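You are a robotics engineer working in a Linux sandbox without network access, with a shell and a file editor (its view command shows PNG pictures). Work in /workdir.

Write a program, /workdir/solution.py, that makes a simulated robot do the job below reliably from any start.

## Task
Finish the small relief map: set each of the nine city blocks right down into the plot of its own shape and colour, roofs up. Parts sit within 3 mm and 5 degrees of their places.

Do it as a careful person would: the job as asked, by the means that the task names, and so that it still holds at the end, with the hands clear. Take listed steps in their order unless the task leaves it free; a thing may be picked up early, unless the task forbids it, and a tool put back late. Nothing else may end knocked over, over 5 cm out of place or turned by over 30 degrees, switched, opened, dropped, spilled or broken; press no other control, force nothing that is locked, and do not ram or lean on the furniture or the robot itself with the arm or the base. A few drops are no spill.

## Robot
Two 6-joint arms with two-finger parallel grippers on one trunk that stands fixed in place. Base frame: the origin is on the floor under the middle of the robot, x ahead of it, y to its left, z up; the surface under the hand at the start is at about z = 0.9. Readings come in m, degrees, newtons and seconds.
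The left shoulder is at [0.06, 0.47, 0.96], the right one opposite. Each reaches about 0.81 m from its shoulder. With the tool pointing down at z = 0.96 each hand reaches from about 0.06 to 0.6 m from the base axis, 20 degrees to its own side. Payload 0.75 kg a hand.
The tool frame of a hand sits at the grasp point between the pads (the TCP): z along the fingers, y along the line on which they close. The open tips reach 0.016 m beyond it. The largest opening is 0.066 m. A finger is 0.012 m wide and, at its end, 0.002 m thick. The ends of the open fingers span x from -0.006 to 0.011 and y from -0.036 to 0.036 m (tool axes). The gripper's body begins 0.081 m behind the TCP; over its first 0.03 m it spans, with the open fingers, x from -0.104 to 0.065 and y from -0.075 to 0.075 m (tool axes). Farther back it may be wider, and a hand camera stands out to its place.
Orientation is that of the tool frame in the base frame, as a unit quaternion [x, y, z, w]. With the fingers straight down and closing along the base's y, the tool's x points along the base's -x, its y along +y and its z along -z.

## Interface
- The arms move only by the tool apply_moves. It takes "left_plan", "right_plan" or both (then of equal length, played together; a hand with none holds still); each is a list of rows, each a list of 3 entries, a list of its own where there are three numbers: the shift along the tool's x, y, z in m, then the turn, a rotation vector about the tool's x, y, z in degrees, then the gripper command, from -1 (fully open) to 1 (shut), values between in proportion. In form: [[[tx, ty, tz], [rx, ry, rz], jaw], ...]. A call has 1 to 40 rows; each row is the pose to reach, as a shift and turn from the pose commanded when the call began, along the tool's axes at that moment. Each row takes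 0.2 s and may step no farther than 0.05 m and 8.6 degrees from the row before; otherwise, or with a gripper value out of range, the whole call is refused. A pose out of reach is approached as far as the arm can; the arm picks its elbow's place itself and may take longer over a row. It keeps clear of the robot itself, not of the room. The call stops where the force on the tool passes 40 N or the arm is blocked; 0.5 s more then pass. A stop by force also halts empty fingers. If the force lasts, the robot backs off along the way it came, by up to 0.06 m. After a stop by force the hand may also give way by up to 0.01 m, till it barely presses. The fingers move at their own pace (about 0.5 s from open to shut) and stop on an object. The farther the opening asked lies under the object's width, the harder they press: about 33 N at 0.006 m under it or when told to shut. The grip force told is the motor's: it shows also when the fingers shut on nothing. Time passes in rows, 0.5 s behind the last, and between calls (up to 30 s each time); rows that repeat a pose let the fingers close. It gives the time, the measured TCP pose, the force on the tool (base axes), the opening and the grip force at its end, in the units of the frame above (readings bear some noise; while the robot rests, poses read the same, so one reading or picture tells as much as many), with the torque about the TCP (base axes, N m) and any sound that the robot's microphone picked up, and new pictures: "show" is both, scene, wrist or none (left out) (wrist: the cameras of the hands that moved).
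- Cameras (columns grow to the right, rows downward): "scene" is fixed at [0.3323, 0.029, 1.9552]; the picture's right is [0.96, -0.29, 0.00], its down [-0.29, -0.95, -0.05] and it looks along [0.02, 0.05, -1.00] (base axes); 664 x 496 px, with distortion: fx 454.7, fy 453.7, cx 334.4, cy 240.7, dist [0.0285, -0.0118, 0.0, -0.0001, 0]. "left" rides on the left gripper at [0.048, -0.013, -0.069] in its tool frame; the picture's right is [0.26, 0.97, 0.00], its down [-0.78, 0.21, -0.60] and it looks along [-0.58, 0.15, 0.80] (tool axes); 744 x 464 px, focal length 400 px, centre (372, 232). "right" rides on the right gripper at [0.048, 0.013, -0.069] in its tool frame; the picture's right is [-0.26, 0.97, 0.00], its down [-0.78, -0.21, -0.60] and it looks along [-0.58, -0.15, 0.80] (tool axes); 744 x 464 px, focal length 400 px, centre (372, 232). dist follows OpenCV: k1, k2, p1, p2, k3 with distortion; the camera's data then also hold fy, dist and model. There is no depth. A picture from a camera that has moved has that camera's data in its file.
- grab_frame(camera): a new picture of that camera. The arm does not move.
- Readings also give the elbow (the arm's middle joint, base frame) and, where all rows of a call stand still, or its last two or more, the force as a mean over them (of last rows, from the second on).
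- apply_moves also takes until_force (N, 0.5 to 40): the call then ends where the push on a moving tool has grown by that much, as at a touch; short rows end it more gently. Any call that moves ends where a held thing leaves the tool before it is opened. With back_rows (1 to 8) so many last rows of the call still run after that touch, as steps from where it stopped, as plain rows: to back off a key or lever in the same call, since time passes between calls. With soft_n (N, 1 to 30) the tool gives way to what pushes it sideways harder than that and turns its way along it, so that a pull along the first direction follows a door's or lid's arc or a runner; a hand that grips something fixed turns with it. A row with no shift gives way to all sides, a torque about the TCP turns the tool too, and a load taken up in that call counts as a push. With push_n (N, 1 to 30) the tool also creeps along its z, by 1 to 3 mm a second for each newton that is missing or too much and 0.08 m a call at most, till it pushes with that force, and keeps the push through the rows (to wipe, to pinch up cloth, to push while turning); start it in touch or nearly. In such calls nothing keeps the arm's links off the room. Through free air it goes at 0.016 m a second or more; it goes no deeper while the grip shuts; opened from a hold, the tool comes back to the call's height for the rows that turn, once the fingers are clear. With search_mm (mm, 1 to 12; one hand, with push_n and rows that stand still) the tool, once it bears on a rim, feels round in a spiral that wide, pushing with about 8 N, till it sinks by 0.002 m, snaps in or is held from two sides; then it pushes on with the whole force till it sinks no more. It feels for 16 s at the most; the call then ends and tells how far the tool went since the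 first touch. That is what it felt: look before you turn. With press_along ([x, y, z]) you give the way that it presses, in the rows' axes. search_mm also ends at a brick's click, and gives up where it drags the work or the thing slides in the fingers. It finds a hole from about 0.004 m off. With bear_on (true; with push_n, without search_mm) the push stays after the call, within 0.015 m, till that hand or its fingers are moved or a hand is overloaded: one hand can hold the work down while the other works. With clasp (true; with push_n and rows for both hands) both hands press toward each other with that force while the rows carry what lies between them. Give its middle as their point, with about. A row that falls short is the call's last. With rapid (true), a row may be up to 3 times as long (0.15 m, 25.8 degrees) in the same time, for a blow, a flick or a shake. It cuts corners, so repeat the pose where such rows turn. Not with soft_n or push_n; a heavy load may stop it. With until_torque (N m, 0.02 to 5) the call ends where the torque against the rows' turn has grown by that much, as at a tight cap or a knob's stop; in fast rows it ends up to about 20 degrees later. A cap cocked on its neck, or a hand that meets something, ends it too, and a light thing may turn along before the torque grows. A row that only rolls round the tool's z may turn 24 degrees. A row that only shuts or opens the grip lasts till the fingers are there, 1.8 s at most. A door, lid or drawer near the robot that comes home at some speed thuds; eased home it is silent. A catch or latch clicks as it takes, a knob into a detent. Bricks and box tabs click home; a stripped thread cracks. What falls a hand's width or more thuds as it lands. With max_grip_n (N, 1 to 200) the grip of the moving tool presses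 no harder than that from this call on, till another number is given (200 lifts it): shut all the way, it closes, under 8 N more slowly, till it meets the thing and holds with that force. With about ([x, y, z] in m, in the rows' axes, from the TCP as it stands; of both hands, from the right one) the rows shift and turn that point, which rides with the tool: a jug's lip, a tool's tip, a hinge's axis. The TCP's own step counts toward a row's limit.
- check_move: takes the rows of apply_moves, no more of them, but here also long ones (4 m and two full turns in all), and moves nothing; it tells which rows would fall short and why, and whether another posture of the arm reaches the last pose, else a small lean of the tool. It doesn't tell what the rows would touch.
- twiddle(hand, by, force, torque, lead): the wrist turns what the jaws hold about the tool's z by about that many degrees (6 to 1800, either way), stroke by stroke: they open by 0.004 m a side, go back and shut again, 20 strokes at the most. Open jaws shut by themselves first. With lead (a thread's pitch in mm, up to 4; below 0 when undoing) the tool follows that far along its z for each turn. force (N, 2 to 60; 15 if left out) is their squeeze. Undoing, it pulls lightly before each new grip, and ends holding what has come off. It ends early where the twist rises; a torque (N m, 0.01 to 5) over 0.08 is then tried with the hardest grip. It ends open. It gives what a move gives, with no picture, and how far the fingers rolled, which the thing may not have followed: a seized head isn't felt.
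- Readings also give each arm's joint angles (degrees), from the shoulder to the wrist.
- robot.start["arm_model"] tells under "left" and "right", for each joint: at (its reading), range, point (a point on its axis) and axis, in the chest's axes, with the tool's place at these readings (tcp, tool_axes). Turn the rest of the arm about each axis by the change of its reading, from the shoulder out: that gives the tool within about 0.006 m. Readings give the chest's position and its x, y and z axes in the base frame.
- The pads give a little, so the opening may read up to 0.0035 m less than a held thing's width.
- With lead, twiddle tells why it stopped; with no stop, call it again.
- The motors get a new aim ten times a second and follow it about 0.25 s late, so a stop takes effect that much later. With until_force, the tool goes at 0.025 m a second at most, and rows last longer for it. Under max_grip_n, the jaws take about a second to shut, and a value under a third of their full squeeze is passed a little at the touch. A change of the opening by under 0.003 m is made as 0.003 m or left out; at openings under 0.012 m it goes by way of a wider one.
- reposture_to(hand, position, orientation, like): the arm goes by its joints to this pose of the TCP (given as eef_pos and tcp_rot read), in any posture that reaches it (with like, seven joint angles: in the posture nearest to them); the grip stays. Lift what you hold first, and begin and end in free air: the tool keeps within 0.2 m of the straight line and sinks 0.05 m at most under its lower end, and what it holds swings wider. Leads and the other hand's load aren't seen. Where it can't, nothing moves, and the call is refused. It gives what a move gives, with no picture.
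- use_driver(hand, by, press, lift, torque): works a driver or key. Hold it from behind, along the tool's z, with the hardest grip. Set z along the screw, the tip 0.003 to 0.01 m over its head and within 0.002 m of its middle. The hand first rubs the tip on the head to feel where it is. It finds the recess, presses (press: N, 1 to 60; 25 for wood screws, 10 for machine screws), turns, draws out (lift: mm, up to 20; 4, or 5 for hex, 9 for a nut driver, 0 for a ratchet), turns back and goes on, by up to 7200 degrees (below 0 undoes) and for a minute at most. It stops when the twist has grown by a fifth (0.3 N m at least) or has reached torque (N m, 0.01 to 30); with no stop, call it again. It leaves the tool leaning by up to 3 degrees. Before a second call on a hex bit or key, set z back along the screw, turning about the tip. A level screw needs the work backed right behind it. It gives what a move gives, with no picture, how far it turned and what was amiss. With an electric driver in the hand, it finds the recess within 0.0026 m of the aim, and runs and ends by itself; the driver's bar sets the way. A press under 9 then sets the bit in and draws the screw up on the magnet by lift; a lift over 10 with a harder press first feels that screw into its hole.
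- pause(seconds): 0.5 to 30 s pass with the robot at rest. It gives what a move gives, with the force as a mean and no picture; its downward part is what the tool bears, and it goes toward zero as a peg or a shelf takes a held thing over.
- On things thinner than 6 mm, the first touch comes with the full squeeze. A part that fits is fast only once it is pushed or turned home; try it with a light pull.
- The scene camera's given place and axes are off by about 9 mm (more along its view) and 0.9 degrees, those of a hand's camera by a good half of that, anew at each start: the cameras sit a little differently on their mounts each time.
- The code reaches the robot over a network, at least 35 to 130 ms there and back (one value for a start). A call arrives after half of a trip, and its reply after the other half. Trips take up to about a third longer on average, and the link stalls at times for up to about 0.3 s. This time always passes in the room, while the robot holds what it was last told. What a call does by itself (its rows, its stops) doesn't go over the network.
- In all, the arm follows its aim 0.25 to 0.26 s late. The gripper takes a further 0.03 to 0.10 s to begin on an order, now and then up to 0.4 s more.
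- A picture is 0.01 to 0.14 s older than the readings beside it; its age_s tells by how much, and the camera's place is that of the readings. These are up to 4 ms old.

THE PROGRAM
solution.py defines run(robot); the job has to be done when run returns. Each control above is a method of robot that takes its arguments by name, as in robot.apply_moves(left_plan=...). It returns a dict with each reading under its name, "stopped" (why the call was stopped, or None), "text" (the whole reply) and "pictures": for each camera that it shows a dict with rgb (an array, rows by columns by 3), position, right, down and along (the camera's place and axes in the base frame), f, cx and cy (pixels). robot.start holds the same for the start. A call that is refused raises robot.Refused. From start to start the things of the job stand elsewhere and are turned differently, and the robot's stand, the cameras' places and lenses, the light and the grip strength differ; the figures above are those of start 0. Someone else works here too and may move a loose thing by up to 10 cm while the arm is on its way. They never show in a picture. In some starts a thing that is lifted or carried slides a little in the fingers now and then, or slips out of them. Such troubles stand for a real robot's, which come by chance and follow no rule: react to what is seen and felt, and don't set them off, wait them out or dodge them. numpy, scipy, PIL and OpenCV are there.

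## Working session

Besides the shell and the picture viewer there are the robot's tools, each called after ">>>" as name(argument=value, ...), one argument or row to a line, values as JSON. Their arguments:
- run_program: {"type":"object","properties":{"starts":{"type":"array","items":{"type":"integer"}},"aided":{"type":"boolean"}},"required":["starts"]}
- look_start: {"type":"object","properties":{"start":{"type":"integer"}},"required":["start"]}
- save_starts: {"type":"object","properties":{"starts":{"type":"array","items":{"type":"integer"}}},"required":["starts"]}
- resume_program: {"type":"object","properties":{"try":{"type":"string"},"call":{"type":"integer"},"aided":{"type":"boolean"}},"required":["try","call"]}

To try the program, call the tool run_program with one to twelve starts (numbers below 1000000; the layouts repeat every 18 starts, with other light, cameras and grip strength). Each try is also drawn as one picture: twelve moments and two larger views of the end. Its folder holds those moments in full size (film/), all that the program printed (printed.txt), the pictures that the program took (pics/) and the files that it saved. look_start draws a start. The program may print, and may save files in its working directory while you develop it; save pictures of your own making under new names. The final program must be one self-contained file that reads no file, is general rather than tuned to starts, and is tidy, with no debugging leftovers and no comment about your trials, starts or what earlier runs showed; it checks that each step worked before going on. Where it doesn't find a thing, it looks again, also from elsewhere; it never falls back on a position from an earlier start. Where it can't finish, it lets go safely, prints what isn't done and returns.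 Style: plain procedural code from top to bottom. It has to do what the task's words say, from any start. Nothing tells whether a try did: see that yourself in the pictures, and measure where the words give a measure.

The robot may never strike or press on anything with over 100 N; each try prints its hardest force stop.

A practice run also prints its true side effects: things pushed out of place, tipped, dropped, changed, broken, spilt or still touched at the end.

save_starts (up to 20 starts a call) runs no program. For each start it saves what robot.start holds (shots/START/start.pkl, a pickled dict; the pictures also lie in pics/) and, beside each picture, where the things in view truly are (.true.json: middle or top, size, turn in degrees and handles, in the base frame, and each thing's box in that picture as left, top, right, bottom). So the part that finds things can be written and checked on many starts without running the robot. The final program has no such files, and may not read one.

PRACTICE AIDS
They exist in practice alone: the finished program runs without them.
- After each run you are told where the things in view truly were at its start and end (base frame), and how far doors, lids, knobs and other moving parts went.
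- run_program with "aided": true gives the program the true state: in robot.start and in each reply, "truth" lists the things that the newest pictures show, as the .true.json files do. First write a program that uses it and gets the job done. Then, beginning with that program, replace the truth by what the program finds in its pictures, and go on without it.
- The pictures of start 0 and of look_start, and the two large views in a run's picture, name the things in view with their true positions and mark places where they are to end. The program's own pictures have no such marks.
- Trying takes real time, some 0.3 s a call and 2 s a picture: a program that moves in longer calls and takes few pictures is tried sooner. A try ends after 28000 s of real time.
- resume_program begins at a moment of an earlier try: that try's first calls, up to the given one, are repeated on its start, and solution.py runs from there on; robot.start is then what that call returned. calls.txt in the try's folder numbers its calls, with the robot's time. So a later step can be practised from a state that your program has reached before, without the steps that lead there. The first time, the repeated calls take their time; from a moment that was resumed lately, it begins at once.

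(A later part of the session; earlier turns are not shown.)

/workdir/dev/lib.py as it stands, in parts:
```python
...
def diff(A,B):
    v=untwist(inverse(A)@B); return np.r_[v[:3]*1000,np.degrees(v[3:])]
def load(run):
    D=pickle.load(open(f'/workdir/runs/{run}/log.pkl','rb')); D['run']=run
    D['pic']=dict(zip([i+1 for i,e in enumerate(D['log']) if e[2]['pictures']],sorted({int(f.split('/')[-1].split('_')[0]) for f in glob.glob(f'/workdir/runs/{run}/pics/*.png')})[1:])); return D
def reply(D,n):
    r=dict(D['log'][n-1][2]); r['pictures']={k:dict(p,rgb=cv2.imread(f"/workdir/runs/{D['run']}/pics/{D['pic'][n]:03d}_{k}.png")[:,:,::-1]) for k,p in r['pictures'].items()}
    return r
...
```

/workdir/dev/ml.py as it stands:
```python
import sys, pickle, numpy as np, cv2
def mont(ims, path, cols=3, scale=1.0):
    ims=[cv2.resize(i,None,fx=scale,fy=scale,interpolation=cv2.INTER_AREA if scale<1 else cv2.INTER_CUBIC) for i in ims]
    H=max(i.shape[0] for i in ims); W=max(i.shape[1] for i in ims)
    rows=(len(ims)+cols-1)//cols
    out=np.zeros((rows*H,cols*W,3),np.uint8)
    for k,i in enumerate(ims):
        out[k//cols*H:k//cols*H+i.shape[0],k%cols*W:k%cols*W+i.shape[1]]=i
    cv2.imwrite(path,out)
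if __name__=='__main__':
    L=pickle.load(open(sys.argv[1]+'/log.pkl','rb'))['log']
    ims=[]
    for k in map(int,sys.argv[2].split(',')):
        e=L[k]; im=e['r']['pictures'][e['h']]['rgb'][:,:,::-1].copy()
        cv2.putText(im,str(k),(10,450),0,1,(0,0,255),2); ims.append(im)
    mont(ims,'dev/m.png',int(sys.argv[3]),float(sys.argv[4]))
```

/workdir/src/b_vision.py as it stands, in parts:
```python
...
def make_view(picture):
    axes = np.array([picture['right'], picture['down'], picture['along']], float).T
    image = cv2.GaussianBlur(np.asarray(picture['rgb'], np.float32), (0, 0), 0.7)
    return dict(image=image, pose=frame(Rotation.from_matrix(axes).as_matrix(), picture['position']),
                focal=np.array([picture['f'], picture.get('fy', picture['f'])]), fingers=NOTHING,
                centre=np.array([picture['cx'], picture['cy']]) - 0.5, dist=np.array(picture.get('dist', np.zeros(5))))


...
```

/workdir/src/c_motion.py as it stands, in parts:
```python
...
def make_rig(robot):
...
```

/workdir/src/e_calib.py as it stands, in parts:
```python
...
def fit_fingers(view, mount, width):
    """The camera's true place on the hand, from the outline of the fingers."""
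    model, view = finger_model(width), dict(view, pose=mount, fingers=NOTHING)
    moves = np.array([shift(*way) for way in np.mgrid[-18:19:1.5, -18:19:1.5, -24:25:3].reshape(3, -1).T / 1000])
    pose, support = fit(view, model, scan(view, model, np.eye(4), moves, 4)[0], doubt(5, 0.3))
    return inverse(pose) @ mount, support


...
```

```bash
cd /workdir; cat src/z_dev.py src/z_exp1.py dev/lib.py dev/build.py dev/t.py dev/t_fing.py
```

```text
import pickle
np.set_printoptions(precision=2, suppress=True, linewidth=200)
LOG = []
def note(*a):
    print('[%d]' % len(LOG), *a, file=open('notes.txt', 'a'))
def dd(A, B):
    v = untwist(inverse(A) @ B); return np.r_[v[:3] * 1000, np.degrees(v[3:])]
class Recorder:
    def __init__(self, robot):
        self.robot, self.start, self.Refused = robot, robot.start, robot.Refused
    def __getattr__(self, name):
        def call(**kw):
            r = getattr(self.robot, name)(**kw)
            LOG.append((name, kw, {**r, 'pictures': {k: {a: b for a, b in p.items() if a != 'rgb'} for k, p in r.get('pictures', {}).items()}}))
            if r.get('stopped') or 'out of reach' in r['text']:
                note('   !!', r['stopped'], [l for l in r['text'].split('\n') if not l.startswith(('left', 'right', 'chest', 'time_s', 'truth'))][:3])
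            return r
        return call
def run(robot):
    try:
        main(Recorder(robot))
    finally:
        pickle.dump(dict(start=robot.start, log=LOG), open('log.pkl', 'wb'))


SZ={('g',70):0,('p',82):1,('o',70):2,('p',59):3,('o',84):4,('g',71):5,('o',58):6,('g',82):7,('p',73):8}
def truth_poses(things):
    out={}
    for t in things:
        if 'board' in t['name']: out['board']=lying(*t['centre'][:2],t['yaw'])
        if 'block' in t['name'] and 'size' in t and (t['name'][0],round(t['size'][0]*1000)) in SZ:
            b=SZ[t['name'][0],round(t['size'][0]*1000)]; q=BLOCKS[b]['quad']
            out[b]=lying(*t['centre'][:2],t['yaw'])@shift(*(-(q.max(0)+q.min(0))/2),0)
    return out

def see_block(view, world, index, pose, span=0.012):
    _, start = search(view, BLOCKS[index], pose, span, range(-12, 13, 3), 0.001)[0]
    return fit(view, BLOCKS[index], start, doubt([3, 3, 2], [1, 1, 4]), 0.003, solids_of(world, index))

def see_both(rig, world, hand, index, held, tag):
    view = look(rig, hand); tool = tool_pose(rig, hand); block = BLOCKS[index]
    pose, s1 = fit(view, block, tool @ held, doubt(3, 5), 0.003, moved(world['board'], BOARD['solids'], -0.0007))
    board, s2 = fit(view, BOARD, world['board'], doubt(3, 1.5), 0.004, np.concatenate([solids_of(world, index), moved(pose, block['solids'])]))
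    note(tag, 'sup %.2f %.2f' % (s1, s2), 'slip', dd(tool @ held, pose), 'board', dd(world['board'], board), 'rel', dd(board @ block['seat'], pose), 'F', rig['reply'][hand + '_ft_force'], rig['reply'][hand + '_width'])
    world['board'] = board
    return inverse(tool) @ pose

def corner_way(block, corner, tilt, back):
    quad = block['quad']; c = quad[corner]; a, b = quad[corner - 1], quad[(corner + 1) % 4]
    axis = unit(b - a); up = np.array([-axis[1], axis[0]]); up *= np.sign(up @ -c)
    lean_ = shift(*c, 0) @ twist(np.r_[0, 0, 0, np.radians(tilt) * np.cross([*up, 0], [0, 0, 1])]) @ shift(*-c, 0)
    inward = inset(quad, 0.001)[corner] - c
    return lambda gap, z: shift(*inward * gap * 1000, z) @ lean_

def main(robot):
    rig = make_rig(robot)
    world = dict(board=lying(0.45, 0, 0), loose={}, seated=set(), known=np.zeros(MAP_POINTS.shape[:2]), clutter=np.zeros(MAP_POINTS.shape[:2]))
    for hand in HANDS: park(rig, world, hand)
    r = robot.grab_frame(camera='scene'); view = make_view(r['pictures']['scene']); tr = truth_poses(r['truth']); tb = tr.pop('board')
    T, s = fit(view, BOARD, search(view, BOARD, lying(0.48, 0, 0), (0.3, 0.5), range(0, 360, 3), 0.003)[0][1], doubt([5, 5, 3], [.3, .3, 3]), 0.005)
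    world['board'] = T = lying(*T[:2, 3], heading(T)); world['loose'] = tr
    map_clutter(world, view); map_known(world)
    note('cal', calibrate(rig, world), dd(tb, world['board']))
    view['pose'] = world['board'] @ inverse(T) @ view['pose']; map_clutter(world, view)
    last = None
    for k in range(6):
        plans = {b: plan_block(rig, world, b) for b in world['loose']}
        plans = {b: p for b, p in plans.items() if p[1] and p[3] is None}
        if not plans: break
        index = min(plans, key=lambda b: plans[b][0]); cost, hand, grasp, _ = plans[index]; block = BLOCKS[index]
        note('=== block', index, hand, grasp['tilt'], cost)
        if last and last != hand: park(rig, world, last)
        last = hand; map_known(world, index)
        rig[hand]['opening'] = OPEN
        travel(rig, world, hand, world['loose'][index] @ grasp['pose'] @ shift(0, 0, -0.05))
        pose, s = see_block(look(rig, hand), world, index, world['loose'][index]); note('seen %.2f' % s, dd(world['loose'][index], pose))
        if s < 0.6: del world['loose'][index]; continue
        goal = pose @ grasp['pose']; rig[hand]['opening'] = min(grasp['width'] + 0.016, OPEN)
        go(rig, hand, [goal @ shift(0, 0, -0.025)]); note(' above', dd(goal @ shift(0, 0, -0.025), tool_pose(rig, hand)))
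        nudge(rig, hand, [goal], 0.015); note(' down', dd(goal, tool_pose(rig, hand)))
        note(' settle', settle(rig, hand, goal, FINGERTIP[None], 0.002, 0.001), dd(goal, tool_pose(rig, hand)))
        p2, s = fit(look(rig, hand), block, pose, doubt(3, 3)); note('at grasp %.2f' % s, dd(pose, p2))
        force = (200, 15, 200, 8, 15, 8)[k]
        set_opening(rig, hand, 0, max_grip_n=force); set_opening(rig, hand, 0)
        note('grip', force, rig['reply'][hand + '_width'], grasp['width'], rig['reply'][hand + '_finger_force'])
        held = inverse(tool_pose(rig, hand)) @ p2
        go(rig, hand, [raised(goal, 0.035)])
        p3, s = fit(look(rig, hand), block, tool_pose(rig, hand) @ held, doubt(4, 6), 0.005); note('lifted %.2f' % s, dd(tool_pose(rig, hand) @ held, p3), 'vs plan', dd(inverse(grasp['pose']), inverse(tool_pose(rig, hand)) @ p3))
        held = inverse(tool_pose(rig, hand)) @ p3; del world['loose'][index]
        seat = lambda: world['board'] @ block['seat']
        under = lambda: apply(held, ring(block['quad'], 0)[:, 0])
        depth = STREET - FLOOR
        travel(rig, world, hand, raised(seat(), 0.04) @ inverse(held))
        held = see_both(rig, world, hand, index, held, 'hover')
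        if k % 2 == 0:
            goal = raised(seat(), depth + 0.004) @ inverse(held)
            go(rig, hand, [raised(goal, 0.008)]); nudge(rig, hand, [goal], 0.01)
            note(' settle', settle(rig, hand, goal, under(), 0.001, 0.002), dd(goal, tool_pose(rig, hand)))
            held = see_both(rig, world, hand, index, held, 'low')
            down = (tool_pose(rig, hand)[:3, :3].T @ [0, 0, -1]).tolist()
            play(rig, hand, [aim_of(rig, hand)] * 3, push_n=8, search_mm=4, press_along=down)
            note([l for l in rig['reply']['text'].split('\n') if not l.startswith(('left', 'right', 'chest', 'truth'))][:4])
            rig[hand]['command'] = read_pose(rig, hand)
            held = see_both(rig, world, hand, index, held, 'searched')
        else:
            quad = block['quad']; heights = [abs(np.cross(np.r_[unit(quad[(c + 1) % 4] - quad[c - 1]), 0], np.r_[quad[c] - quad[c - 1], 0])[2]) for c in range(4)]
            corner = int(np.argmax(heights)); way = corner_way(block, corner, 8, 0)
            at = lambda gap, z: seat() @ way(gap, z) @ inverse(held)
            goal = at(0.002, depth + 0.003)
            go(rig, hand, [raised(goal, 0.008)]); nudge(rig, hand, [goal], 0.01)
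            note(' settle', corner, heights[corner], settle(rig, hand, goal, under(), 0.001, 0.002), dd(goal, tool_pose(rig, hand)))
            held = see_both(rig, world, hand, index, held, 'low')
            goal = at(0.002, depth - 0.003); nudge(rig, hand, [goal], 0.005)
            note(' settle', settle(rig, hand, goal, under(), 0.0015, 0.001, 3), dd(goal, tool_pose(rig, hand)))
            held = see_both(rig, world, hand, index, held, 'dipped')
            goal = at(-0.0015, depth - 0.003); nudge(rig, hand, [goal], 0.005)
            note(' settle', settle(rig, hand, goal, under(), 0.0012, 0.001, 3), dd(goal, tool_pose(rig, hand)))
            held = see_both(rig, world, hand, index, held, 'cornered')
            goal = raised(seat(), 0.001) @ inverse(held); nudge(rig, hand, [goal], 0.005)
            held = see_both(rig, world, hand, index, held, 'levelled')
        pose = tool_pose(rig, hand) @ held
        set_opening(rig, hand, grasp['width'] + 0.005)
        go(rig, hand, [raised(tool_pose(rig, hand), 0.04)])
        held = see_both(rig, world, hand, index, inverse(tool_pose(rig, hand)) @ pose, 'released')
        world['seated'].add(index)
    park(rig, world, last)
import sys,pickle,json,glob,time
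sys.path.insert(0,'/workdir/dev')
for _f in sorted(glob.glob('/workdir/src/[a-y]_*.py')): exec(compile(open(_f).read(),_f,'exec'))
from ml import mont
np.set_printoptions(precision=2,suppress=True,linewidth=190)
SZ={('g',70):0,('p',82):1,('o',70):2,('p',59):3,('o',84):4,('g',71):5,('o',58):6,('g',82):7,('p',73):8}
def truth_poses(things):
    out={}
    for t in things:
        if 'board' in t['name']: out['board']=lying(*t['centre'][:2],t['yaw'])
        if 'block' in t['name'] and 'size' in t and (t['name'][0],round(t['size'][0]*1000)) in SZ:
            b=SZ[t['name'][0],round(t['size'][0]*1000)]; q=BLOCKS[b]['quad']
            out[b]=lying(*t['centre'][:2],t['yaw'])@shift(*(-(q.max(0)+q.min(0))/2),0)
    return out
def draw(view,model,pose,im=None,col=(0,255,0),z=1,others=NOTHING):
    if im is None: im=cv2.resize(view['image'][:,:,::-1].astype(np.uint8),None,fx=z,fy=z,interpolation=cv2.INTER_CUBIC)
    T=inverse(view['pose'])@pose
    P,_=edge_points(view,model,T,np.concatenate([view['fingers'],moved(inverse(view['pose']),others)]),3*np.linalg.norm(T[:3,3])/400/z)
    for u in project(view,apply(T,P)):
        u=(u+0.5)*z-0.5; cv2.circle(im,(int(round(u[0])),int(round(u[1]))),0,col,-1)
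    return im
def diff(A,B):
    v=untwist(inverse(A)@B); return np.r_[v[:3]*1000,np.degrees(v[3:])]
def load(run):
    D=pickle.load(open(f'/workdir/runs/{run}/log.pkl','rb')); D['run']=run
    D['pic']=dict(zip([i+1 for i,e in enumerate(D['log']) if e[2]['pictures']],sorted({int(f.split('/')[-1].split('_')[0]) for f in glob.glob(f'/workdir/runs/{run}/pics/*.png')})[1:])); return D
def reply(D,n):
    r=dict(D['log'][n-1][2]); r['pictures']={k:dict(p,rgb=cv2.imread(f"/workdir/runs/{D['run']}/pics/{D['pic'][n]:03d}_{k}.png")[:,:,::-1]) for k,p in r['pictures'].items()}
    return r
def show(D,ns,cols=3,scale=0.7,path='/workdir/dev/m.png'):
    ims=[]
    for n in ns:
        for k,p in reply(D,n)['pictures'].items():
            im=p['rgb'][:,:,::-1].copy(); cv2.putText(im,str(n),(10,450),0,1,(0,0,255),2); ims.append(im)
    mont(ims,path,cols,scale)
import sys,glob
parts=sorted(glob.glob('/workdir/src/[a-y]_*.py'))+['/workdir/src/z_%s.py'%n for n in sys.argv[1:]]
s=''.join(open(p).read() for p in parts)
open('/workdir/solution.py','w').write(s); compile(s,'solution.py','exec'); print(s.count('\n'),'lines')
exec(open('/workdir/dev/lib.py').read())
def note(*a): print(*a)
D=load('007_start7')
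class R: pass
rb=R(); rb.start=D['start']; rig=make_rig(rb); h='right'
rig['reply']=r=reply(D,19); M,s=fit_fingers(make_view(r['pictures'][h]),rig[h]['mount'],r[h+'_width']); print(s)
rig[h].update(offsets=np.array([ 1.09,  0.4 , -0.3 , -4.1 ,  0.25, -3.76]),mount=about_tips([-0.26,  0.11, -0.17])@M)
world=dict(board=lying(0.369,-0.149,-86),loose={},seated=set()); ims=[]
for b,ns in ((6,(35,37,40,42)),(8,(61,63,68,71,76,78)),(4,(91,93,99,101)),(0,(114,116,121,126,131,133)),(2,(148,150,159,161)),(1,(175,177,181,186,189,191))):
    held=None
    for n in ns:
        rig['reply']=r=reply(D,n); v=make_view(r['pictures'][h]); tool=tool_pose(rig,h); v['pose']=tool@rig[h]['mount']; v['fingers']=moved(inverse(rig[h]['mount']),finger_model(r[h+'_width'])['solids'],0.001)
        t0=time.time()
        if held is None:
            P,s=max((see_held(v,world,b,tool,inverse(g['pose'])) for g in GRASPS[b] if g['tilt']==-10),key=lambda e:e[1]); held=inverse(tool)@P; print(b,n,s); continue
        P,s=see_held(v,world,b,tool,held); B0=world['board']; B,s2=see_board(v,world,np.concatenate([solids_of(world),moved(P,BLOCKS[b]['solids'])]))
        print(b,n,'%.2f %.2f'%(s,s2),diff(tool@held,P),diff(B0,B),diff(B@BLOCKS[b]['seat'],P),'%.1f'%(time.time()-t0)); held=inverse(tool)@P
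        if n in (42,78,99,133,161,186): ims.append(draw(v,BOARD,B,draw(v,BLOCKS[b],P),(255,0,0),others=moved(P,BLOCKS[b]['solids'])))
    if b in (6,8,0): world['seated'].add(b)
    else: world['loose'][b]=P
mont(ims,'dev/m.png',2,1)
exec(open('/workdir/dev/lib.py').read())
cal=pickle.load(open('dev/cal2.pkl','rb'))
class R: pass
for run in ('004_start2','004_start3','004_start11'):
  D=pickle.load(open(f'runs/{run}/log.pkl','rb')); rb=R(); rb.start=D['start']; rig=make_rig(rb); tr=truth_poses(D['start']['truth'])
  for e in D['log']:
    if e['tag'] not in('jaw','board') or e['jaw']>0: continue
    h=e['h']; v=make_view(e['r']['pictures'][h]); t0=time.time()
    M,s=fit_fingers(v,rig[h]['mount'],e['r'][h+'_width']); line=f"{run} {h} {e['tag']} {e['jaw']} {s:.2f} {diff(cal[run,h][1],M)}"
    if e['tag']=='board':
        rig['reply']=e['r']; v['pose']=read_pose(rig,h)@M; v['fingers']=moved(inverse(M),finger_model(e['r'][h+'_width'])['solids'],0.001)
        sc,P=search(v,BOARD,tr['board'],0.06,range(-12,13,2),0.002)[0]; P,s=fit(v,BOARD,P,doubt(20,6),0.01)
        line+=' board %.2f %.2f d %.2f'%(sc,s,np.linalg.norm((P-v['pose'])[:3,3]))+str(diff(tr['board'],P))
    print(line,'%.1f'%(time.time()-t0))
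for b in range(9): print(b,GRASPS[b][2]['width'],GRASPS[b][2]['pose'][:3,3]*1000,GRASPS[b][2]['pose'][:3,1])
```

```bash
cd /workdir; python dev/t_fing.py 2>&1 | head -40; cat > dev/t2.py <<'EOF'
exec(open('/workdir/dev/lib.py').read())
D=load('007_start7')
class R: pass
rb=R(); rb.start=D['start']; rig=make_rig(rb)
for n in sorted(D['pic'])[:14]:
    r=reply(D,n)
    for h in r['pictures']:
        if h=='scene': continue
        t0=time.time(); M,s=fit_fingers(make_view(r['pictures'][h]),rig[h]['mount'],r[h+'_width']); print(n,h,'%.2f'%s,diff(rig[h]['mount'],M),r[h+'_width'],'%.1f'%(time.time()-t0))
EOF
python dev/t2.py; head -20 runs/007_start7/notes.txt
```

```text
004_start2 right jaw -0.5 0.96 [-1.07  0.59  0.14  0.41  0.6   0.03] 0.1
004_start2 right jaw 0 0.67 [-1.76 -0.36  5.07  0.46  0.66 -0.  ] 0.1
004_start2 right jaw -1 0.92 [-1.12  0.66 -0.03  0.41  0.6   0.05] 0.1
004_start2 right board -1 0.97 [-1.21  0.7  -0.21  0.4   0.63  0.03] board 0.26 0.99 d 0.31[  9.84 -16.5   -7.66  -6.03   0.77  -3.49] 0.2
004_start2 right board -1 0.95 [-1.23  0.7  -0.24  0.39  0.64  0.03] board 0.18 0.99 d 0.25[ 10.83 -10.88  -8.5   -6.39   0.91  -4.08] 0.2
004_start2 right board -1 0.98 [-1.16  0.69 -0.13  0.38  0.6   0.01] board 0.26 1.00 d 0.22[ 7.52 -8.46 -6.04 -6.85  1.17 -3.72] 0.2
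004_start2 right board -1 0.85 [-1.26  0.74 -0.04  0.43  0.66  0.07] board 0.39 0.95 d 0.23[ 12.09 -10.8   -5.01  -5.93  -0.15  -4.23] 0.2
004_start2 right board -1 0.95 [-1.23  0.75 -0.3   0.38  0.63  0.01] board 0.43 0.95 d 0.26[ 14.21 -10.96  -9.33  -5.38   0.39  -5.12] 0.2
004_start2 right board -1 0.98 [-1.23  0.76 -0.35  0.4   0.62  0.01] board 0.33 0.96 d 0.23[ 15.65  -6.23 -10.45  -5.36   0.56  -5.61] 0.2
004_start2 right board -1 0.94 [-1.19  0.78 -0.17  0.42  0.61  0.04] board 0.38 0.99 d 0.20[16.5  -5.4  -7.66 -4.96  0.03 -5.81] 0.2
004_start2 right board -1 0.93 [-1.27  0.64 -0.15  0.36  0.64  0.02] board 0.43 1.00 d 0.22[ 9.94 -9.48 -3.88 -5.41  0.99 -4.12] 0.2
004_start2 right board -1 0.90 [-1.27  0.78 -0.37  0.39  0.63 -0.01] board 0.59 0.96 d 0.25[  2.85 -14.11  -1.7   -5.91   1.65  -3.07] 0.2
004_start2 right board -1 0.96 [-1.25  0.73 -0.3   0.38  0.63 -0.  ] board 0.54 0.99 d 0.22[ 3.88 -9.89 -3.63 -6.13  1.87 -3.54] 0.2
004_start2 right board -1 0.96 [-1.22  0.66 -0.17  0.39  0.63  0.01] board 0.29 0.94 d 0.27[  9.22 -15.28  -4.64  -6.21   0.8   -3.74] 0.2
004_start2 left jaw -0.5 1.00 [ 0.03  0.1   0.26  0.12 -0.    0.07] 0.1
004_start2 left jaw 0 0.98 [ 0.09  0.14  0.08  0.13 -0.03  0.13] 0.1
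004_start2 left jaw -1 1.00 [-0.02  0.13 -0.03  0.09  0.02  0.06] 0.1
004_start3 right jaw -0.5 0.92 [-0.67 -0.39 -0.14 -0.32  0.42 -0.03] 0.1
004_start3 right jaw 0 0.89 [-0.8  -0.44 -0.39 -0.31  0.5  -0.22] 0.1
004_start3 right jaw -1 0.94 [-0.57 -0.34 -0.06 -0.28  0.36  0.02] 0.1
004_start3 right board -1 0.89 [-0.66 -0.26 -0.12 -0.3   0.39 -0.06] board 0.70 1.00 d 0.30[ 3.61 -3.94 -2.15 -1.08 -0.71  0.29] 0.2
004_start3 right board -1 0.95 [-0.63 -0.38 -0.06 -0.32  0.38 -0.03] board 0.66 1.00 d 0.24[ 1.85 -1.35 -2.24 -1.04 -0.67 -0.11] 0.2
004_start3 right board -1 0.78 [-1.04  0.36 -0.72 -0.3   0.61 -0.46] board 0.61 0.97 d 0.21[ 0.48 -0.67 -0.04 -1.15 -0.57  0.1 ] 0.2
004_start3 right board -1 0.86 [-0.61 -0.47 -0.14 -0.38  0.39 -0.02] board 0.66 0.99 d 0.22[ 4.14 -2.1  -2.6  -1.1  -1.55 -0.14] 0.2
004_start3 right board -1 0.91 [-0.63 -0.29 -0.15 -0.29  0.38  0.03] board 0.63 0.98 d 0.24[ 5.37  0.85 -4.82 -0.27 -1.66 -0.12] 0.2
004_start3 right board -1 0.95 [-0.63 -0.29 -0.07 -0.26  0.38  0.02] board 0.54 1.00 d 0.21[ 3.97  2.32 -4.93 -0.24 -1.61 -0.42] 0.2
004_start3 right board -1 0.93 [-0.69 -0.24 -0.07 -0.26  0.4   0.01] board 0.51 1.00 d 0.19[ 3.8   2.41 -4.95 -0.3  -1.64 -0.31] 0.2
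004_start3 right board -1 0.81 [-0.77 -0.2  -0.18 -0.3   0.46 -0.08] board 0.45 0.97 d 0.21[ 2.68  0.3  -2.64 -0.25 -0.63  0.08] 0.2
004_start3 right board -1 0.81 [-0.8  -0.2  -0.19 -0.29  0.46 -0.08] board 0.65 1.00 d 0.24[ 2.9  -0.67 -1.39 -0.47 -1.05  0.04] 0.2
004_start3 right board -1 0.93 [-0.64 -0.32 -0.04 -0.27  0.37  0.02] board 0.61 1.00 d 0.21[ 1.6   0.59 -1.75 -0.49 -1.07 -0.51] 0.2
004_start3 right board -1 0.96 [-0.61 -0.35 -0.09 -0.29  0.36 -0.03] board 0.72 0.95 d 0.26[ 2.82 -2.75 -2.23 -1.08 -0.65  0.16] 0.2
004_start3 left jaw -0.5 1.00 [-0.11  0.18 -0.04  0.12  0.06 -0.07] 0.1
004_start3 left jaw 0 1.00 [-0.19  0.3  -0.57  0.14  0.09 -0.13] 0.1
004_start3 left jaw -1 1.00 [-0.08  0.14  0.02  0.09  0.05 -0.04] 0.1
004_start11 right jaw -0.5 1.00 [ 0.28 -0.43  0.01 -0.23 -0.14 -0.01] 0.1
004_start11 right jaw 0 1.00 [ 0.25 -0.54  0.4  -0.23 -0.14 -0.02] 0.1
004_start11 right jaw -1 1.00 [ 0.3  -0.41  0.05 -0.22 -0.14 -0.01] 0.1
004_start11 right board -1 0.94 [ 0.23 -0.41  0.03 -0.23 -0.12 -0.03] board 0.63 0.98 d 0.31[ 2.84 -1.85  1.4  -1.3  -1.54 -2.85] 0.2
004_start11 right board -1 0.94 [ 0.22 -0.39 -0.01 -0.24 -0.11 -0.02] board 0.56 0.97 d 0.25[ 1.4  -0.43  1.69 -1.5  -1.77 -3.29] 0.2
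004_start11 right board -1 1.00 [ 0.27 -0.41 -0.01 -0.23 -0.13  0.  ] board 0.38 1.00 d 0.22[ 0.1   0.32  2.74 -1.47 -2.23 -3.72] 0.2
5 left 0.88 [ 2.46  5.93 -4.37  0.06 -0.05 -0.26] 0.066 0.1
7 left 0.98 [ 2.4   5.96 -4.45  0.07 -0.05 -0.28] 0.066 0.1
9 left 0.98 [ 2.5   5.88 -4.34  0.08 -0.07 -0.22] 0.066 0.1
11 left 0.91 [ 2.5   5.91 -4.3   0.07 -0.08 -0.25] 0.066 0.1
14 left 0.89 [ 2.38  5.9  -4.26  0.07 -0.01 -0.25] 0.066 0.1
17 right 0.99 [-2.11 -2.09 -0.88  0.04 -0.01 -0.04] 0.066 0.1
19 right 0.57 [  2.23  -0.16 -16.29   0.02  -0.01  -0.03] 0.066 0.1
21 right 0.82 [-2.01 -2.07 -0.89  0.04 -0.03  0.01] 0.066 0.1
23 right 0.87 [-2.2  -2.14 -0.89  0.01  0.02 -0.03] 0.066 0.1
25 right 0.99 [-2.15 -2.15 -0.79  0.04  0.02 -0.02] 0.066 0.1
28 right 1.00 [-2.21 -2.04 -0.93  0.06  0.02 -0.06] 0.066 0.1
31 right 1.00 [-2.22 -1.99 -1.    0.07  0.02 -0.05] 0.052 0.1
35 right 0.76 [-2.19 -2.09 -0.82  0.05  0.   -0.01] 0.0357 0.1
[6]    !! None []
[18]    !! None []
[20]    !! None []
[26] calibration {'left': array([-1.58,  0.23, -0.59,  2.05, -2.96,  2.18,  0.81,  0.08,  0.09]), 'right': array([ 1.09,  0.4 , -0.3 , -4.1 ,  0.25, -3.76, -0.26,  0.11, -0.17])} 0.7382952422711307 7
[26] cal True [ 3.98  1.15  0.58  0.    0.   -0.1 ]
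[26] === block 6 right -10 0.0128
[28] seen 0.96 [-5.06  2.   -1.16  0.04  0.27 -0.21]
[29]  above [-1.32 -1.24 -2.05  0.15 -0.78  0.53]
[30]  down [-0.34  0.42  0.31 -0.04 -0.05 -0.01]
[30]  settle True [-0.34  0.42  0.31 -0.04 -0.05 -0.01]
[31] at grasp 0.90 [ 0.42 -0.02 -0.25  0.39 -0.25  0.02]
[33] grip 200 0.0357 0.03619984826637748 32.6
[35] lifted 0.89 [-0.44  0.2   0.13 -0.31 -0.09  0.49] vs plan [ 0.29 -0.02  1.4   0.14 -0.48  0.31]
[37] hover sup 0.88 1.00 slip [ 0.09 -0.1  -0.26  0.1   0.33 -0.22] board [ 0.48  0.08  0.16  0.14 -0.04  0.07] rel [ 0.64  4.28 36.75 -0.02 -0.16 -0.75] F [5.1, 6.4, 2.2] 0.0357
[39]  settle True [-0.71 -0.65  0.19 -0.14  0.21  0.06]
[40] low sup 0.87 0.99 slip [-0.1   0.38  0.27  0.85  0.1   0.19] board [-0.11 -0.37  0.21  0.17 -0.11  0.02] rel [ 0.69  0.08 10.56  0.71  0.35  0.09] F [1.0, 0.4, 3.8] 0.0357
[41] ['time_s: 132.3', 'the right tool went since the first touch: [-0.0037, -0.0034, 0.0003]']
[42] searched sup 0.89 0.98 slip [ 0.33 -0.28 -0.19 -0.71 -0.41 -0.09] board [ 1.2  -2.42  0.06 -0.03  0.02  1.41] rel [0.22 0.   0.41 1.12 1.72 0.69] F [8.0, 14.0, 10.6] 0.0356
[45] released sup 0.43 1.00 slip [ 0.28  0.45  2.24  0.82 -0.6  -0.09] board [ 2.5  -2.19  0.06 -0.07  0.05  1.17] rel [-3.11  4.22  2.75  2.03  1.05 -0.6 ] F [-1.2, -0.5, -5.8] 0.0416
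[45] === block 8 right -10 0.0128
```

```bash
cd /workdir; sed -i 's/reply(D,19)/reply(D,17)/' dev/t.py; python dev/t.py; cat runs/007_start7/notes.txt | tail -n +20
```

```text
0.9944991876884567
6 35 0.8873124828568834
6 37 0.88 1.00 [ 0.09 -0.1  -0.25  0.09  0.33 -0.22] [ 0.4   0.5   0.7   0.05 -0.02 -0.04] [ 0.62  4.18 36.7   0.07 -0.19 -0.74] 0.1
6 40 0.87 0.98 [-0.11  0.4   0.29  0.92  0.11  0.2 ] [-0.11 -0.43  0.63 -0.02 -0.12  0.02] [ 0.67  0.02 10.56  1.1   0.32  0.11] 0.2
6 42 0.89 0.98 [ 0.32 -0.26 -0.16 -0.67 -0.4  -0.06] [ 1.2  -2.41  0.73 -0.02 -0.13  1.42] [0.18 0.03 0.45 1.51 1.71 0.73] 0.1
8 61 0.937394684446316
8 63 0.90 0.85 [-0.03 -0.04 -0.03  0.14 -0.03 -0.  ] [ 1.91 -2.09  0.75 -0.08  0.1   1.33] [10.37 -4.6  34.73 -0.88 -2.06 -0.77] 0.2
8 68 0.91 0.99 [ 0.01  0.   -0.   -0.01 -0.01 -0.01] [-0.02 -0.35  0.5  -0.1  -0.01 -0.04] [ 2.64 -0.28 17.61 -5.4  -5.72  0.17] 0.2
8 71 0.92 0.98 [0.   0.01 0.   0.02 0.   0.01] [-0.01  0.25  0.59 -0.09  0.02 -0.06] [ 1.95 -0.71  9.69 -5.38 -5.57  0.18] 0.2
8 76 0.92 0.96 [ 0.09 -0.07  0.03 -0.12 -0.11  0.04] [-2.34  2.    0.33 -0.09  0.01 -0.06] [-0.7   0.44  9.47 -5.73 -5.9   0.15] 0.2
8 78 0.89 0.94 [-0.1   0.08 -0.04  0.09  0.27  0.01] [-1.43  1.59  0.67 -0.23  0.01 -0.22] [-0.35 -0.34  2.86  1.02  1.06 -0.01] 0.2
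4 91 0.924106110083382
4 93 0.88 1.00 [-6.61 -0.02 -0.29  0.06 -1.05 -0.36] [ 0.88 -0.72  0.27 -0.03 -0.04 -0.56] [ 7.9  -4.64 30.36 -1.67 -2.2  -0.08] 0.2
4 99 0.89 1.00 [ 0.02  0.01 -0.01  0.04 -0.04  0.02] [-0.09  0.    0.37  0.02 -0.01  0.15] [-6.8   0.35 10.82 -1.27 -0.42 -0.09] 0.2
4 101 0.87 1.00 [-0.4   0.1   0.75  0.51 -0.08 -0.3 ] [-0.34  0.58 -0.05 -0.03  0.05  0.08] [-12.99   1.58   7.21  -0.3    0.56   2.41] 0.3
0 114 0.9215741152396334
0 116 0.83 0.98 [ 0.11 -0.06 -0.07 -0.16  0.19 -0.12] [ 0.58 -0.41  0.42  0.08 -0.06  0.11] [ 2.86  3.21 28.8  -0.58 -0.47  0.58] 0.3
0 121 0.82 0.86 [-0.1   0.11  0.21  0.24 -0.03  0.12] [-0.19 -0.01  0.29 -0.04  0.01 -0.14] [-3.55 -1.84 15.64 -5.63  5.45  0.41] 0.3
0 126 0.83 0.84 [-0.    0.   -0.04  0.02  0.05 -0.  ] [-0.04 -0.06  0.23  0.    0.02  0.07] [-3.56 -2.2  12.09 -5.84  5.71 -0.1 ] 0.3
0 131 0.82 0.83 [ 0.51  0.09 -0.31  0.43 -1.98  0.02] [-0.04  0.15  0.13  0.    0.06 -0.08] [ 2.34  1.    9.36 -5.5   3.57  0.67] 0.3
0 133 0.84 0.95 [ 1.68 -0.91  1.35 -3.54 -4.96 -0.1 ] [ 0.01 -0.03  0.25 -0.08 -0.02  0.06] [ 1.74  0.38  3.   -3.57 -4.42  0.16] 0.3
2 148 0.8025256261296638
2 150 0.83 0.95 [-0.02  0.   -0.08 -0.24  0.02  0.01] [-0.39  0.21  0.18 -0.04 -0.03 -0.1 ] [ 1.84  6.72 21.75 -0.93 -1.08  0.68] 0.4
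2 159 0.87 0.93 [-0.16  0.08  0.01  0.13  0.5   0.01] [-0.25 -0.    0.4  -0.06 -0.02 -0.02] [ 0.42  0.01 11.51  0.21  0.53  0.33] 0.3
2 161 0.86 0.93 [ 0.29  1.27  3.48  6.29  0.21 -0.3 ] [-0.2   0.22  0.15 -0.07  0.07  0.15] [-2.45  4.67  3.91  8.08 -0.16 -0.36] 0.4
1 175 0.790162855820423
1 177 0.86 0.95 [ 0.04  0.08 -0.06  0.68  0.02  0.09] [ 0.29  0.36  0.94 -0.02  0.16 -0.07] [-18.84  -1.07  24.97   3.64   4.89   1.77] 0.4
1 181 0.76 0.99 [-1.16  0.46  1.14  1.37  6.1  -0.88] [ 0.22 -0.37  0.21  0.02 -0.    0.08] [-8.84  6.27 23.4  13.37 16.18  0.14] 0.3
1 186 0.78 0.99 [ 0.    0.   -0.02 -0.01  0.03 -0.03] [-0.05 -0.16  0.12  0.03  0.02 -0.11] [-9.57  6.12 21.23 14.09 15.35 -1.72] 0.3
1 189 0.78 0.98 [ 0.01 -0.04 -0.02 -0.08  0.02 -0.01] [ 0.01 -0.21  0.08  0.    0.01  0.08] [-2.51  2.98 19.16 14.7  15.06 -1.41] 0.3
1 191 0.81 0.97 [ 0.08  0.07 -0.06  0.29 -0.03  0.09] [-0.39  0.39  0.53  0.05 -0.01  0.07] [-5.34  8.68 16.02 12.04  8.4   0.59] 0.3
[45] === block 8 right -10 0.0128
[47] seen 0.99 [ 1.35  4.55  0.39 -0.18 -0.21  0.28]
[48]  above [ 3.23 -4.11  3.92  0.82  1.51  0.36]
[49]  down [ 3.03 -2.35 -1.47  0.25  0.18  0.27]
[56]  settle True [-0.54  0.77  0.33 -0.03  0.09 -0.37]
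[57] at grasp 0.98 [-0.11 -0.02  0.05 -0.22 -0.09  0.06]
[59] grip 15 0.0506 0.05107464195264426 12.7
[61] lifted 0.94 [-0.01 -0.4  -0.55  0.17 -4.14 -0.21] vs plan [ 0.81  0.04 -0.6  -0.15 -4.34 -0.18]
[63] hover sup 0.90 0.86 slip [-0.03 -0.04 -0.03  0.14 -0.03  0.  ] board [-0.56  0.05 -0.31 -0.29  0.17  0.13] rel [10.41 -4.57 34.66 -0.86 -2.04 -0.75] F [-1.7, -2.4, 0.5] 0.0506
[67]  settle 3 0.0470426712948764 True [ 0.37 -0.51 -1.65  0.17  0.07 -0.13]
[68] low sup 0.91 0.99 slip [ 0.01  0.   -0.   -0.01 -0.01 -0.01] board [-0.02 -0.35 -0.29 -0.06 -0.1  -0.01] rel [ 2.63 -0.3  17.57 -5.35 -5.71  0.16] F [-3.2, -3.9, 0.4] 0.0506
[70]  settle True [-0.54 -0.86 -0.2   0.23 -0.21 -0.08]
[71] dipped sup 0.92 0.98 slip [0.   0.01 0.   0.02 0.   0.01] board [-0.01  0.25  0.1   0.02  0.05 -0.06] rel [ 1.94 -0.73  9.66 -5.34 -5.57  0.17] F [1.1, -0.3, 3.0] 0.0506
[75]  settle False [-0.49 -0.7   0.54 -0.09 -0.04 -0.05]
[76] cornered sup 0.92 0.80 slip [ 0.09 -0.07  0.03 -0.12 -0.11  0.04] board [-1.3   2.16  0.54  0.46  0.53 -0.24] rel [-1.79  0.64  9.63 -6.15 -6.45  0.32] F [-0.2, -2.3, -0.1] 0.0506
[78] levelled sup 0.89 0.75 slip [-0.1   0.08 -0.04  0.09  0.27  0.01] board [-0.7   1.54  0.46 -0.23  0.17 -0.21] rel [-2.16 -0.18  2.99  0.68  0.34  0.16] F [7.4, 8.3, 0.7] 0.0506
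[81] released sup 0.73 0.74 slip [-0.05 -0.83 -2.45 -1.11  2.13  0.1 ] board [ 1.18 -1.09  0.71 -0.35 -0.09 -0.39] rel [-3.13  0.66 -0.27 -0.08  2.56  0.67] F [-1.1, 0.5, -5.8] 0.0556
[81] === block 4 right -10 0.0128
[83] seen 0.98 [ 0.46 -5.31 -0.1   0.3   0.35 -0.46]
[84]  above [ 4.22 -5.92  0.44  1.45  1.11  0.2 ]
[85]  down [ 0.44 -0.73 -1.69 -0.12 -0.23  0.39]
[86]  settle True [-0.   -0.84  0.27 -0.1   0.14 -0.09]
[87] at grasp 0.96 [ 0.2   0.31  0.34  0.51 -0.06  0.08]
[89] grip 200 0.0461 0.04657224800707276 32.9
[91] lifted 0.92 [ 0.4  -1.44  0.07  0.25 -0.05  0.2 ] vs plan [ 0.58  0.08  0.86  0.65 -0.14  0.21]
[93] hover sup 0.49 0.97 slip [-0.34  0.04 -1.87  1.33 -0.72 -0.28] board [-2.06  0.27 -2.05  0.2  -0.67  0.01] rel [14.2  -4.62 28.91 -0.36 -1.85 -0.  ] F [-2.6, -2.2, 0.4] 0.0449
[98]  settle True [ 0.37  0.28  1.52  0.03  0.07 -0.03]
[99] low sup 0.48 0.96 slip [-0.17  0.01  0.04  0.01  0.05  0.03] board [-0.08 -0.01  0.11  0.07  0.04  0.14] rel [-0.74  0.4   9.22 -0.01  0.01 -0.01] F [-3.5, -2.7, -1.2] 0.0449
[100] ['time_s: 222.0', 'the right tool went since the first touch: [-0.002, 0.0023, -0.0007]']
[101] searched sup 0.62 0.99 slip [-2.98  0.24  1.13  0.59  1.24 -0.19] board [-0.35  0.58 -0.44 -0.06  0.05  0.08] rel [-9.54  1.93  5.95  1.    2.35  2.58] F [-8.0, -4.7, 13.7] 0.0449
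[104] released sup 0.62 0.95 slip [ 1.29 -0.59 -2.33 -0.39  2.32 -2.99] board [-0.04 -0.45  0.43  0.02 -0.02 -0.05] rel [-8.33  2.02  3.34  0.57  4.79 -0.33] F [-0.5, -0.3, -5.8] 0.0519
[104] === block 0 right -10 0.0128
[106] seen 0.99 [-4.21 -2.42 -0.9   0.03 -0.    0.04]
[107]  above [-5.41 -4.5   7.85  0.1  -0.36 -0.6 ]
[108]  down [-2.43 -0.08 -0.79  0.09 -0.27 -0.46]
[109]  settle True [-0.6   0.9   0.4  -0.22  0.22  0.03]
[110] at grasp 0.93 [ 0.16 -0.07  0.01  0.49  0.33  0.02]
[112] grip 8 0.0369 0.03651315197271714 5.6
[114] lifted 0.92 [-0.47  1.33  0.23  0.15 -0.15  0.25] vs plan [ 0.23 -0.    1.48  0.48 -0.18  0.69]
[116] hover sup 0.83 0.98 slip [ 0.06 -0.01 -0.   -0.04  0.21 -0.1 ] board [ 0.62  0.06  0.05  0.12 -0.08  0.16] rel [ 2.81  3.25 28.85 -0.52 -0.45  0.6 ] F [-6.1, -6.6, -0.4] 0.0369
[120]  settle 2 0.047928651615144854 True [-0.21  0.07 -0.16  0.1   0.11 -0.16]
[121] low sup 0.82 0.87 slip [-0.06  0.08  0.11  0.2  -0.02  0.1 ] board [-0.18 -0.02 -0.1  -0.21  0.02 -0.14] rel [-3.54 -1.86 15.71 -5.51  5.52  0.4 ] F [12.9, 10.8, -0.2] 0.0369
[125]  settle False [ 0.61 -1.07 -2.86 -0.14  0.31 -0.03]
[126] dipped sup 0.82 0.84 slip [-0.01  0.02 -0.01  0.06  0.04  0.01] board [-0.05 -0.07 -0.07  0.08  0.03  0.07] rel [-3.56 -2.17 12.13 -5.72  5.75 -0.09] F [-4.1, -2.5, 1.4] 0.0369
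[130]  settle False [ 1.2  -0.72 -0.28  0.08  0.16 -0.5 ]
[131] cornered sup 0.81 0.84 slip [ 0.49  0.1  -0.3   0.44 -1.92 -0.  ] board [-0.07  0.22 -0.15  0.04  0.15 -0.12] rel [ 2.26  0.94  9.29 -5.42  3.56  0.68] F [0.0, 2.8, 3.8] 0.0369
[133] levelled sup 0.78 0.96 slip [ 0.98 -0.21  1.95 -1.75 -3.92 -0.18] board [ 0.06 -0.14  0.28 -0.26 -0.31  0.12] rel [ 1.05  1.14  3.83 -1.51 -3.16  0.04] F [6.9, 6.4, 8.8] 0.0369
[136] released sup 0.64 0.99 slip [ 1.15 -1.23 -1.82  0.3  -1.65  0.05] board [-0.05 -0.21 -0.21  0.14  0.18 -0.1 ] rel [ 2.15  0.03  2.17 -1.42 -4.9   0.24] F [-7.5, -5.7, -3.1] 0.0419
[136] === block 2 right -10 0.0128
[138] seen 0.93 [ 2.3  -4.79 -0.67 -0.01 -0.11  0.28]
[139]  above [ 2.47 -5.04  9.47 -0.25 -0.19 -0.35]
[140]  down [-2.53  0.92  5.55 -0.32 -0.35 -0.53]
[143]  settle True [ 1.47  0.66  0.37 -0.31  0.25  0.36]
[144] at grasp 0.82 [-0.22  0.11  0.04 -0.29  0.1   0.09]
[146] grip 15 0.048 0.04846865008087385 12.7
[148] lifted 0.80 [ 0.12  0.08  0.61  0.23  0.01 -0.11] vs plan [-2.57 -0.07 -1.64 -0.29  0.64  0.26]
[150] hover sup 0.83 0.96 slip [-0.02 -0.   -0.08 -0.23  0.04  0.01] board [-0.38  0.45  0.09 -0.04 -0.03 -0.01] rel [ 1.84  6.67 21.81 -0.79 -1.12  0.67] F [12.1, 8.6, -0.4] 0.048
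[158]  settle True [ 0.51  0.27 -0.78  0.33  0.08 -0.24]
[159] low sup 0.86 0.97 slip [-0.16  0.08  0.02  0.13  0.49  0.01] board [-0.16 -0.03  0.37 -0.16  0.12  0.05] rel [ 0.37 -0.14 11.68  0.49  0.37  0.25] F [1.3, 0.4, -2.8] 0.048
[160] ['time_s: 319.7', 'the right tool went since the first touch: [-0.0004, 0.0003, -0.0058]']
[161] searched sup 0.86 0.94 slip [ 0.29  1.26  3.48  6.25  0.23 -0.29] board [-0.28  0.24 -0.36  0.09  0.01  0.08] rel [-2.45  4.64  4.    8.21 -0.23 -0.36] F [-12.0, -14.6, 13.3] 0.0488
[164] released sup 0.75 0.93 slip [0.31 0.32 0.31 2.12 0.3  0.29] board [ 0.2  -0.27  0.44 -0.15 -0.07  0.01] rel [-2.5   5.25  4.5  10.48  0.11  0.01] F [-2.2, -3.5, -4.3] 0.0537
[164] === block 1 right -10 0.07144511795752032
[166] seen 0.94 [-1.76  3.75  1.21 -0.27 -0.08  0.42]
[167]  above [-15.56 -10.45  12.89  -0.12  -0.21  -0.86]
[168]  down [ 4.55  0.39  0.21 -0.01 -0.39  0.62]
[170]  settle True [ 1.27  0.67  1.02 -0.24  0.1  -0.11]
[171] at grasp 0.22 [-0.49 -0.95  0.29 -0.84 -1.87 -0.02]
[173] grip 8 0.0438 0.04311807207747626 7.1
[175] lifted 0.42 [ 1.15 -1.69 -4.2  -3.6  -3.18  3.88] vs plan [ 1.   -4.87  0.8  -5.13 -4.76  3.69]
[177] hover sup 0.48 0.75 slip [ 0.68 -0.66 -1.27 -0.39 -0.33 -0.02] board [ 0.09  0.66  0.3   0.25  0.17 -0.13] rel [-12.99  -6.16  19.07  -1.98  -0.42   1.58] F [9.8, 7.6, 0.5] 0.0438
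[180]  settle 1 0.05138509952630854 True [-0.74 -0.54  0.69  0.28  0.15 -0.2 ]
[181] low sup 0.32 0.53 slip [ 0.64 -1.08 -2.01 -0.83  0.74  1.89] board [ 1.05 -0.41 -0.47 -0.16 -0.28  0.1 ] rel [-3.07  0.92 12.71  5.86  5.51  2.16] F [9.2, 8.5, 0.3] 0.0436
[185]  settle False [ 0.88 -1.14 -1.28  0.26  0.3   0.01]
[186] dipped sup 0.31 0.51 slip [ 0.4  -0.05  0.01 -0.61 -0.15 -0.38] board [ 0.39 -0.15 -0.1  -0.2  -0.07 -0.13] rel [-3.89  0.48 10.77  5.99  4.76 -0.12] F [4.3, 4.3, -0.8] 0.0436
[188]  settle True [-0.53 -0.67  0.3  -0.01 -0.03 -0.18]
[189] cornered sup 0.44 0.75 slip [ 0.16 -1.73 -0.42 -3.87  1.75 -1.94] board [-1.22 -0.07 -0.06 -0.62 -0.5  -0.06] rel [ 4.67 -4.46  8.5   3.34  6.78 -1.44] F [8.8, 7.6, -1.3] 0.0436
[191] levelled sup 0.41 0.54 slip [-0.08 -0.43  0.15 -0.12 -0.06 -0.08] board [0.05 0.12 1.03 0.16 0.55 0.24] rel [ 2.61  0.73  6.33  0.34 -0.69 -0.29] F [-7.7, -7.5, -1.8] 0.0436
[194] released sup 0.35 0.86 slip [-0.98 -0.33 -0.94 -2.46 -0.81  2.31] board [-0.16  0.35 -0.42  1.2   0.3  -0.14] rel [ 1.47  0.43  5.04 -3.33 -1.76  2.06] F [-5.0, -4.8, -4.0] 0.0486
```

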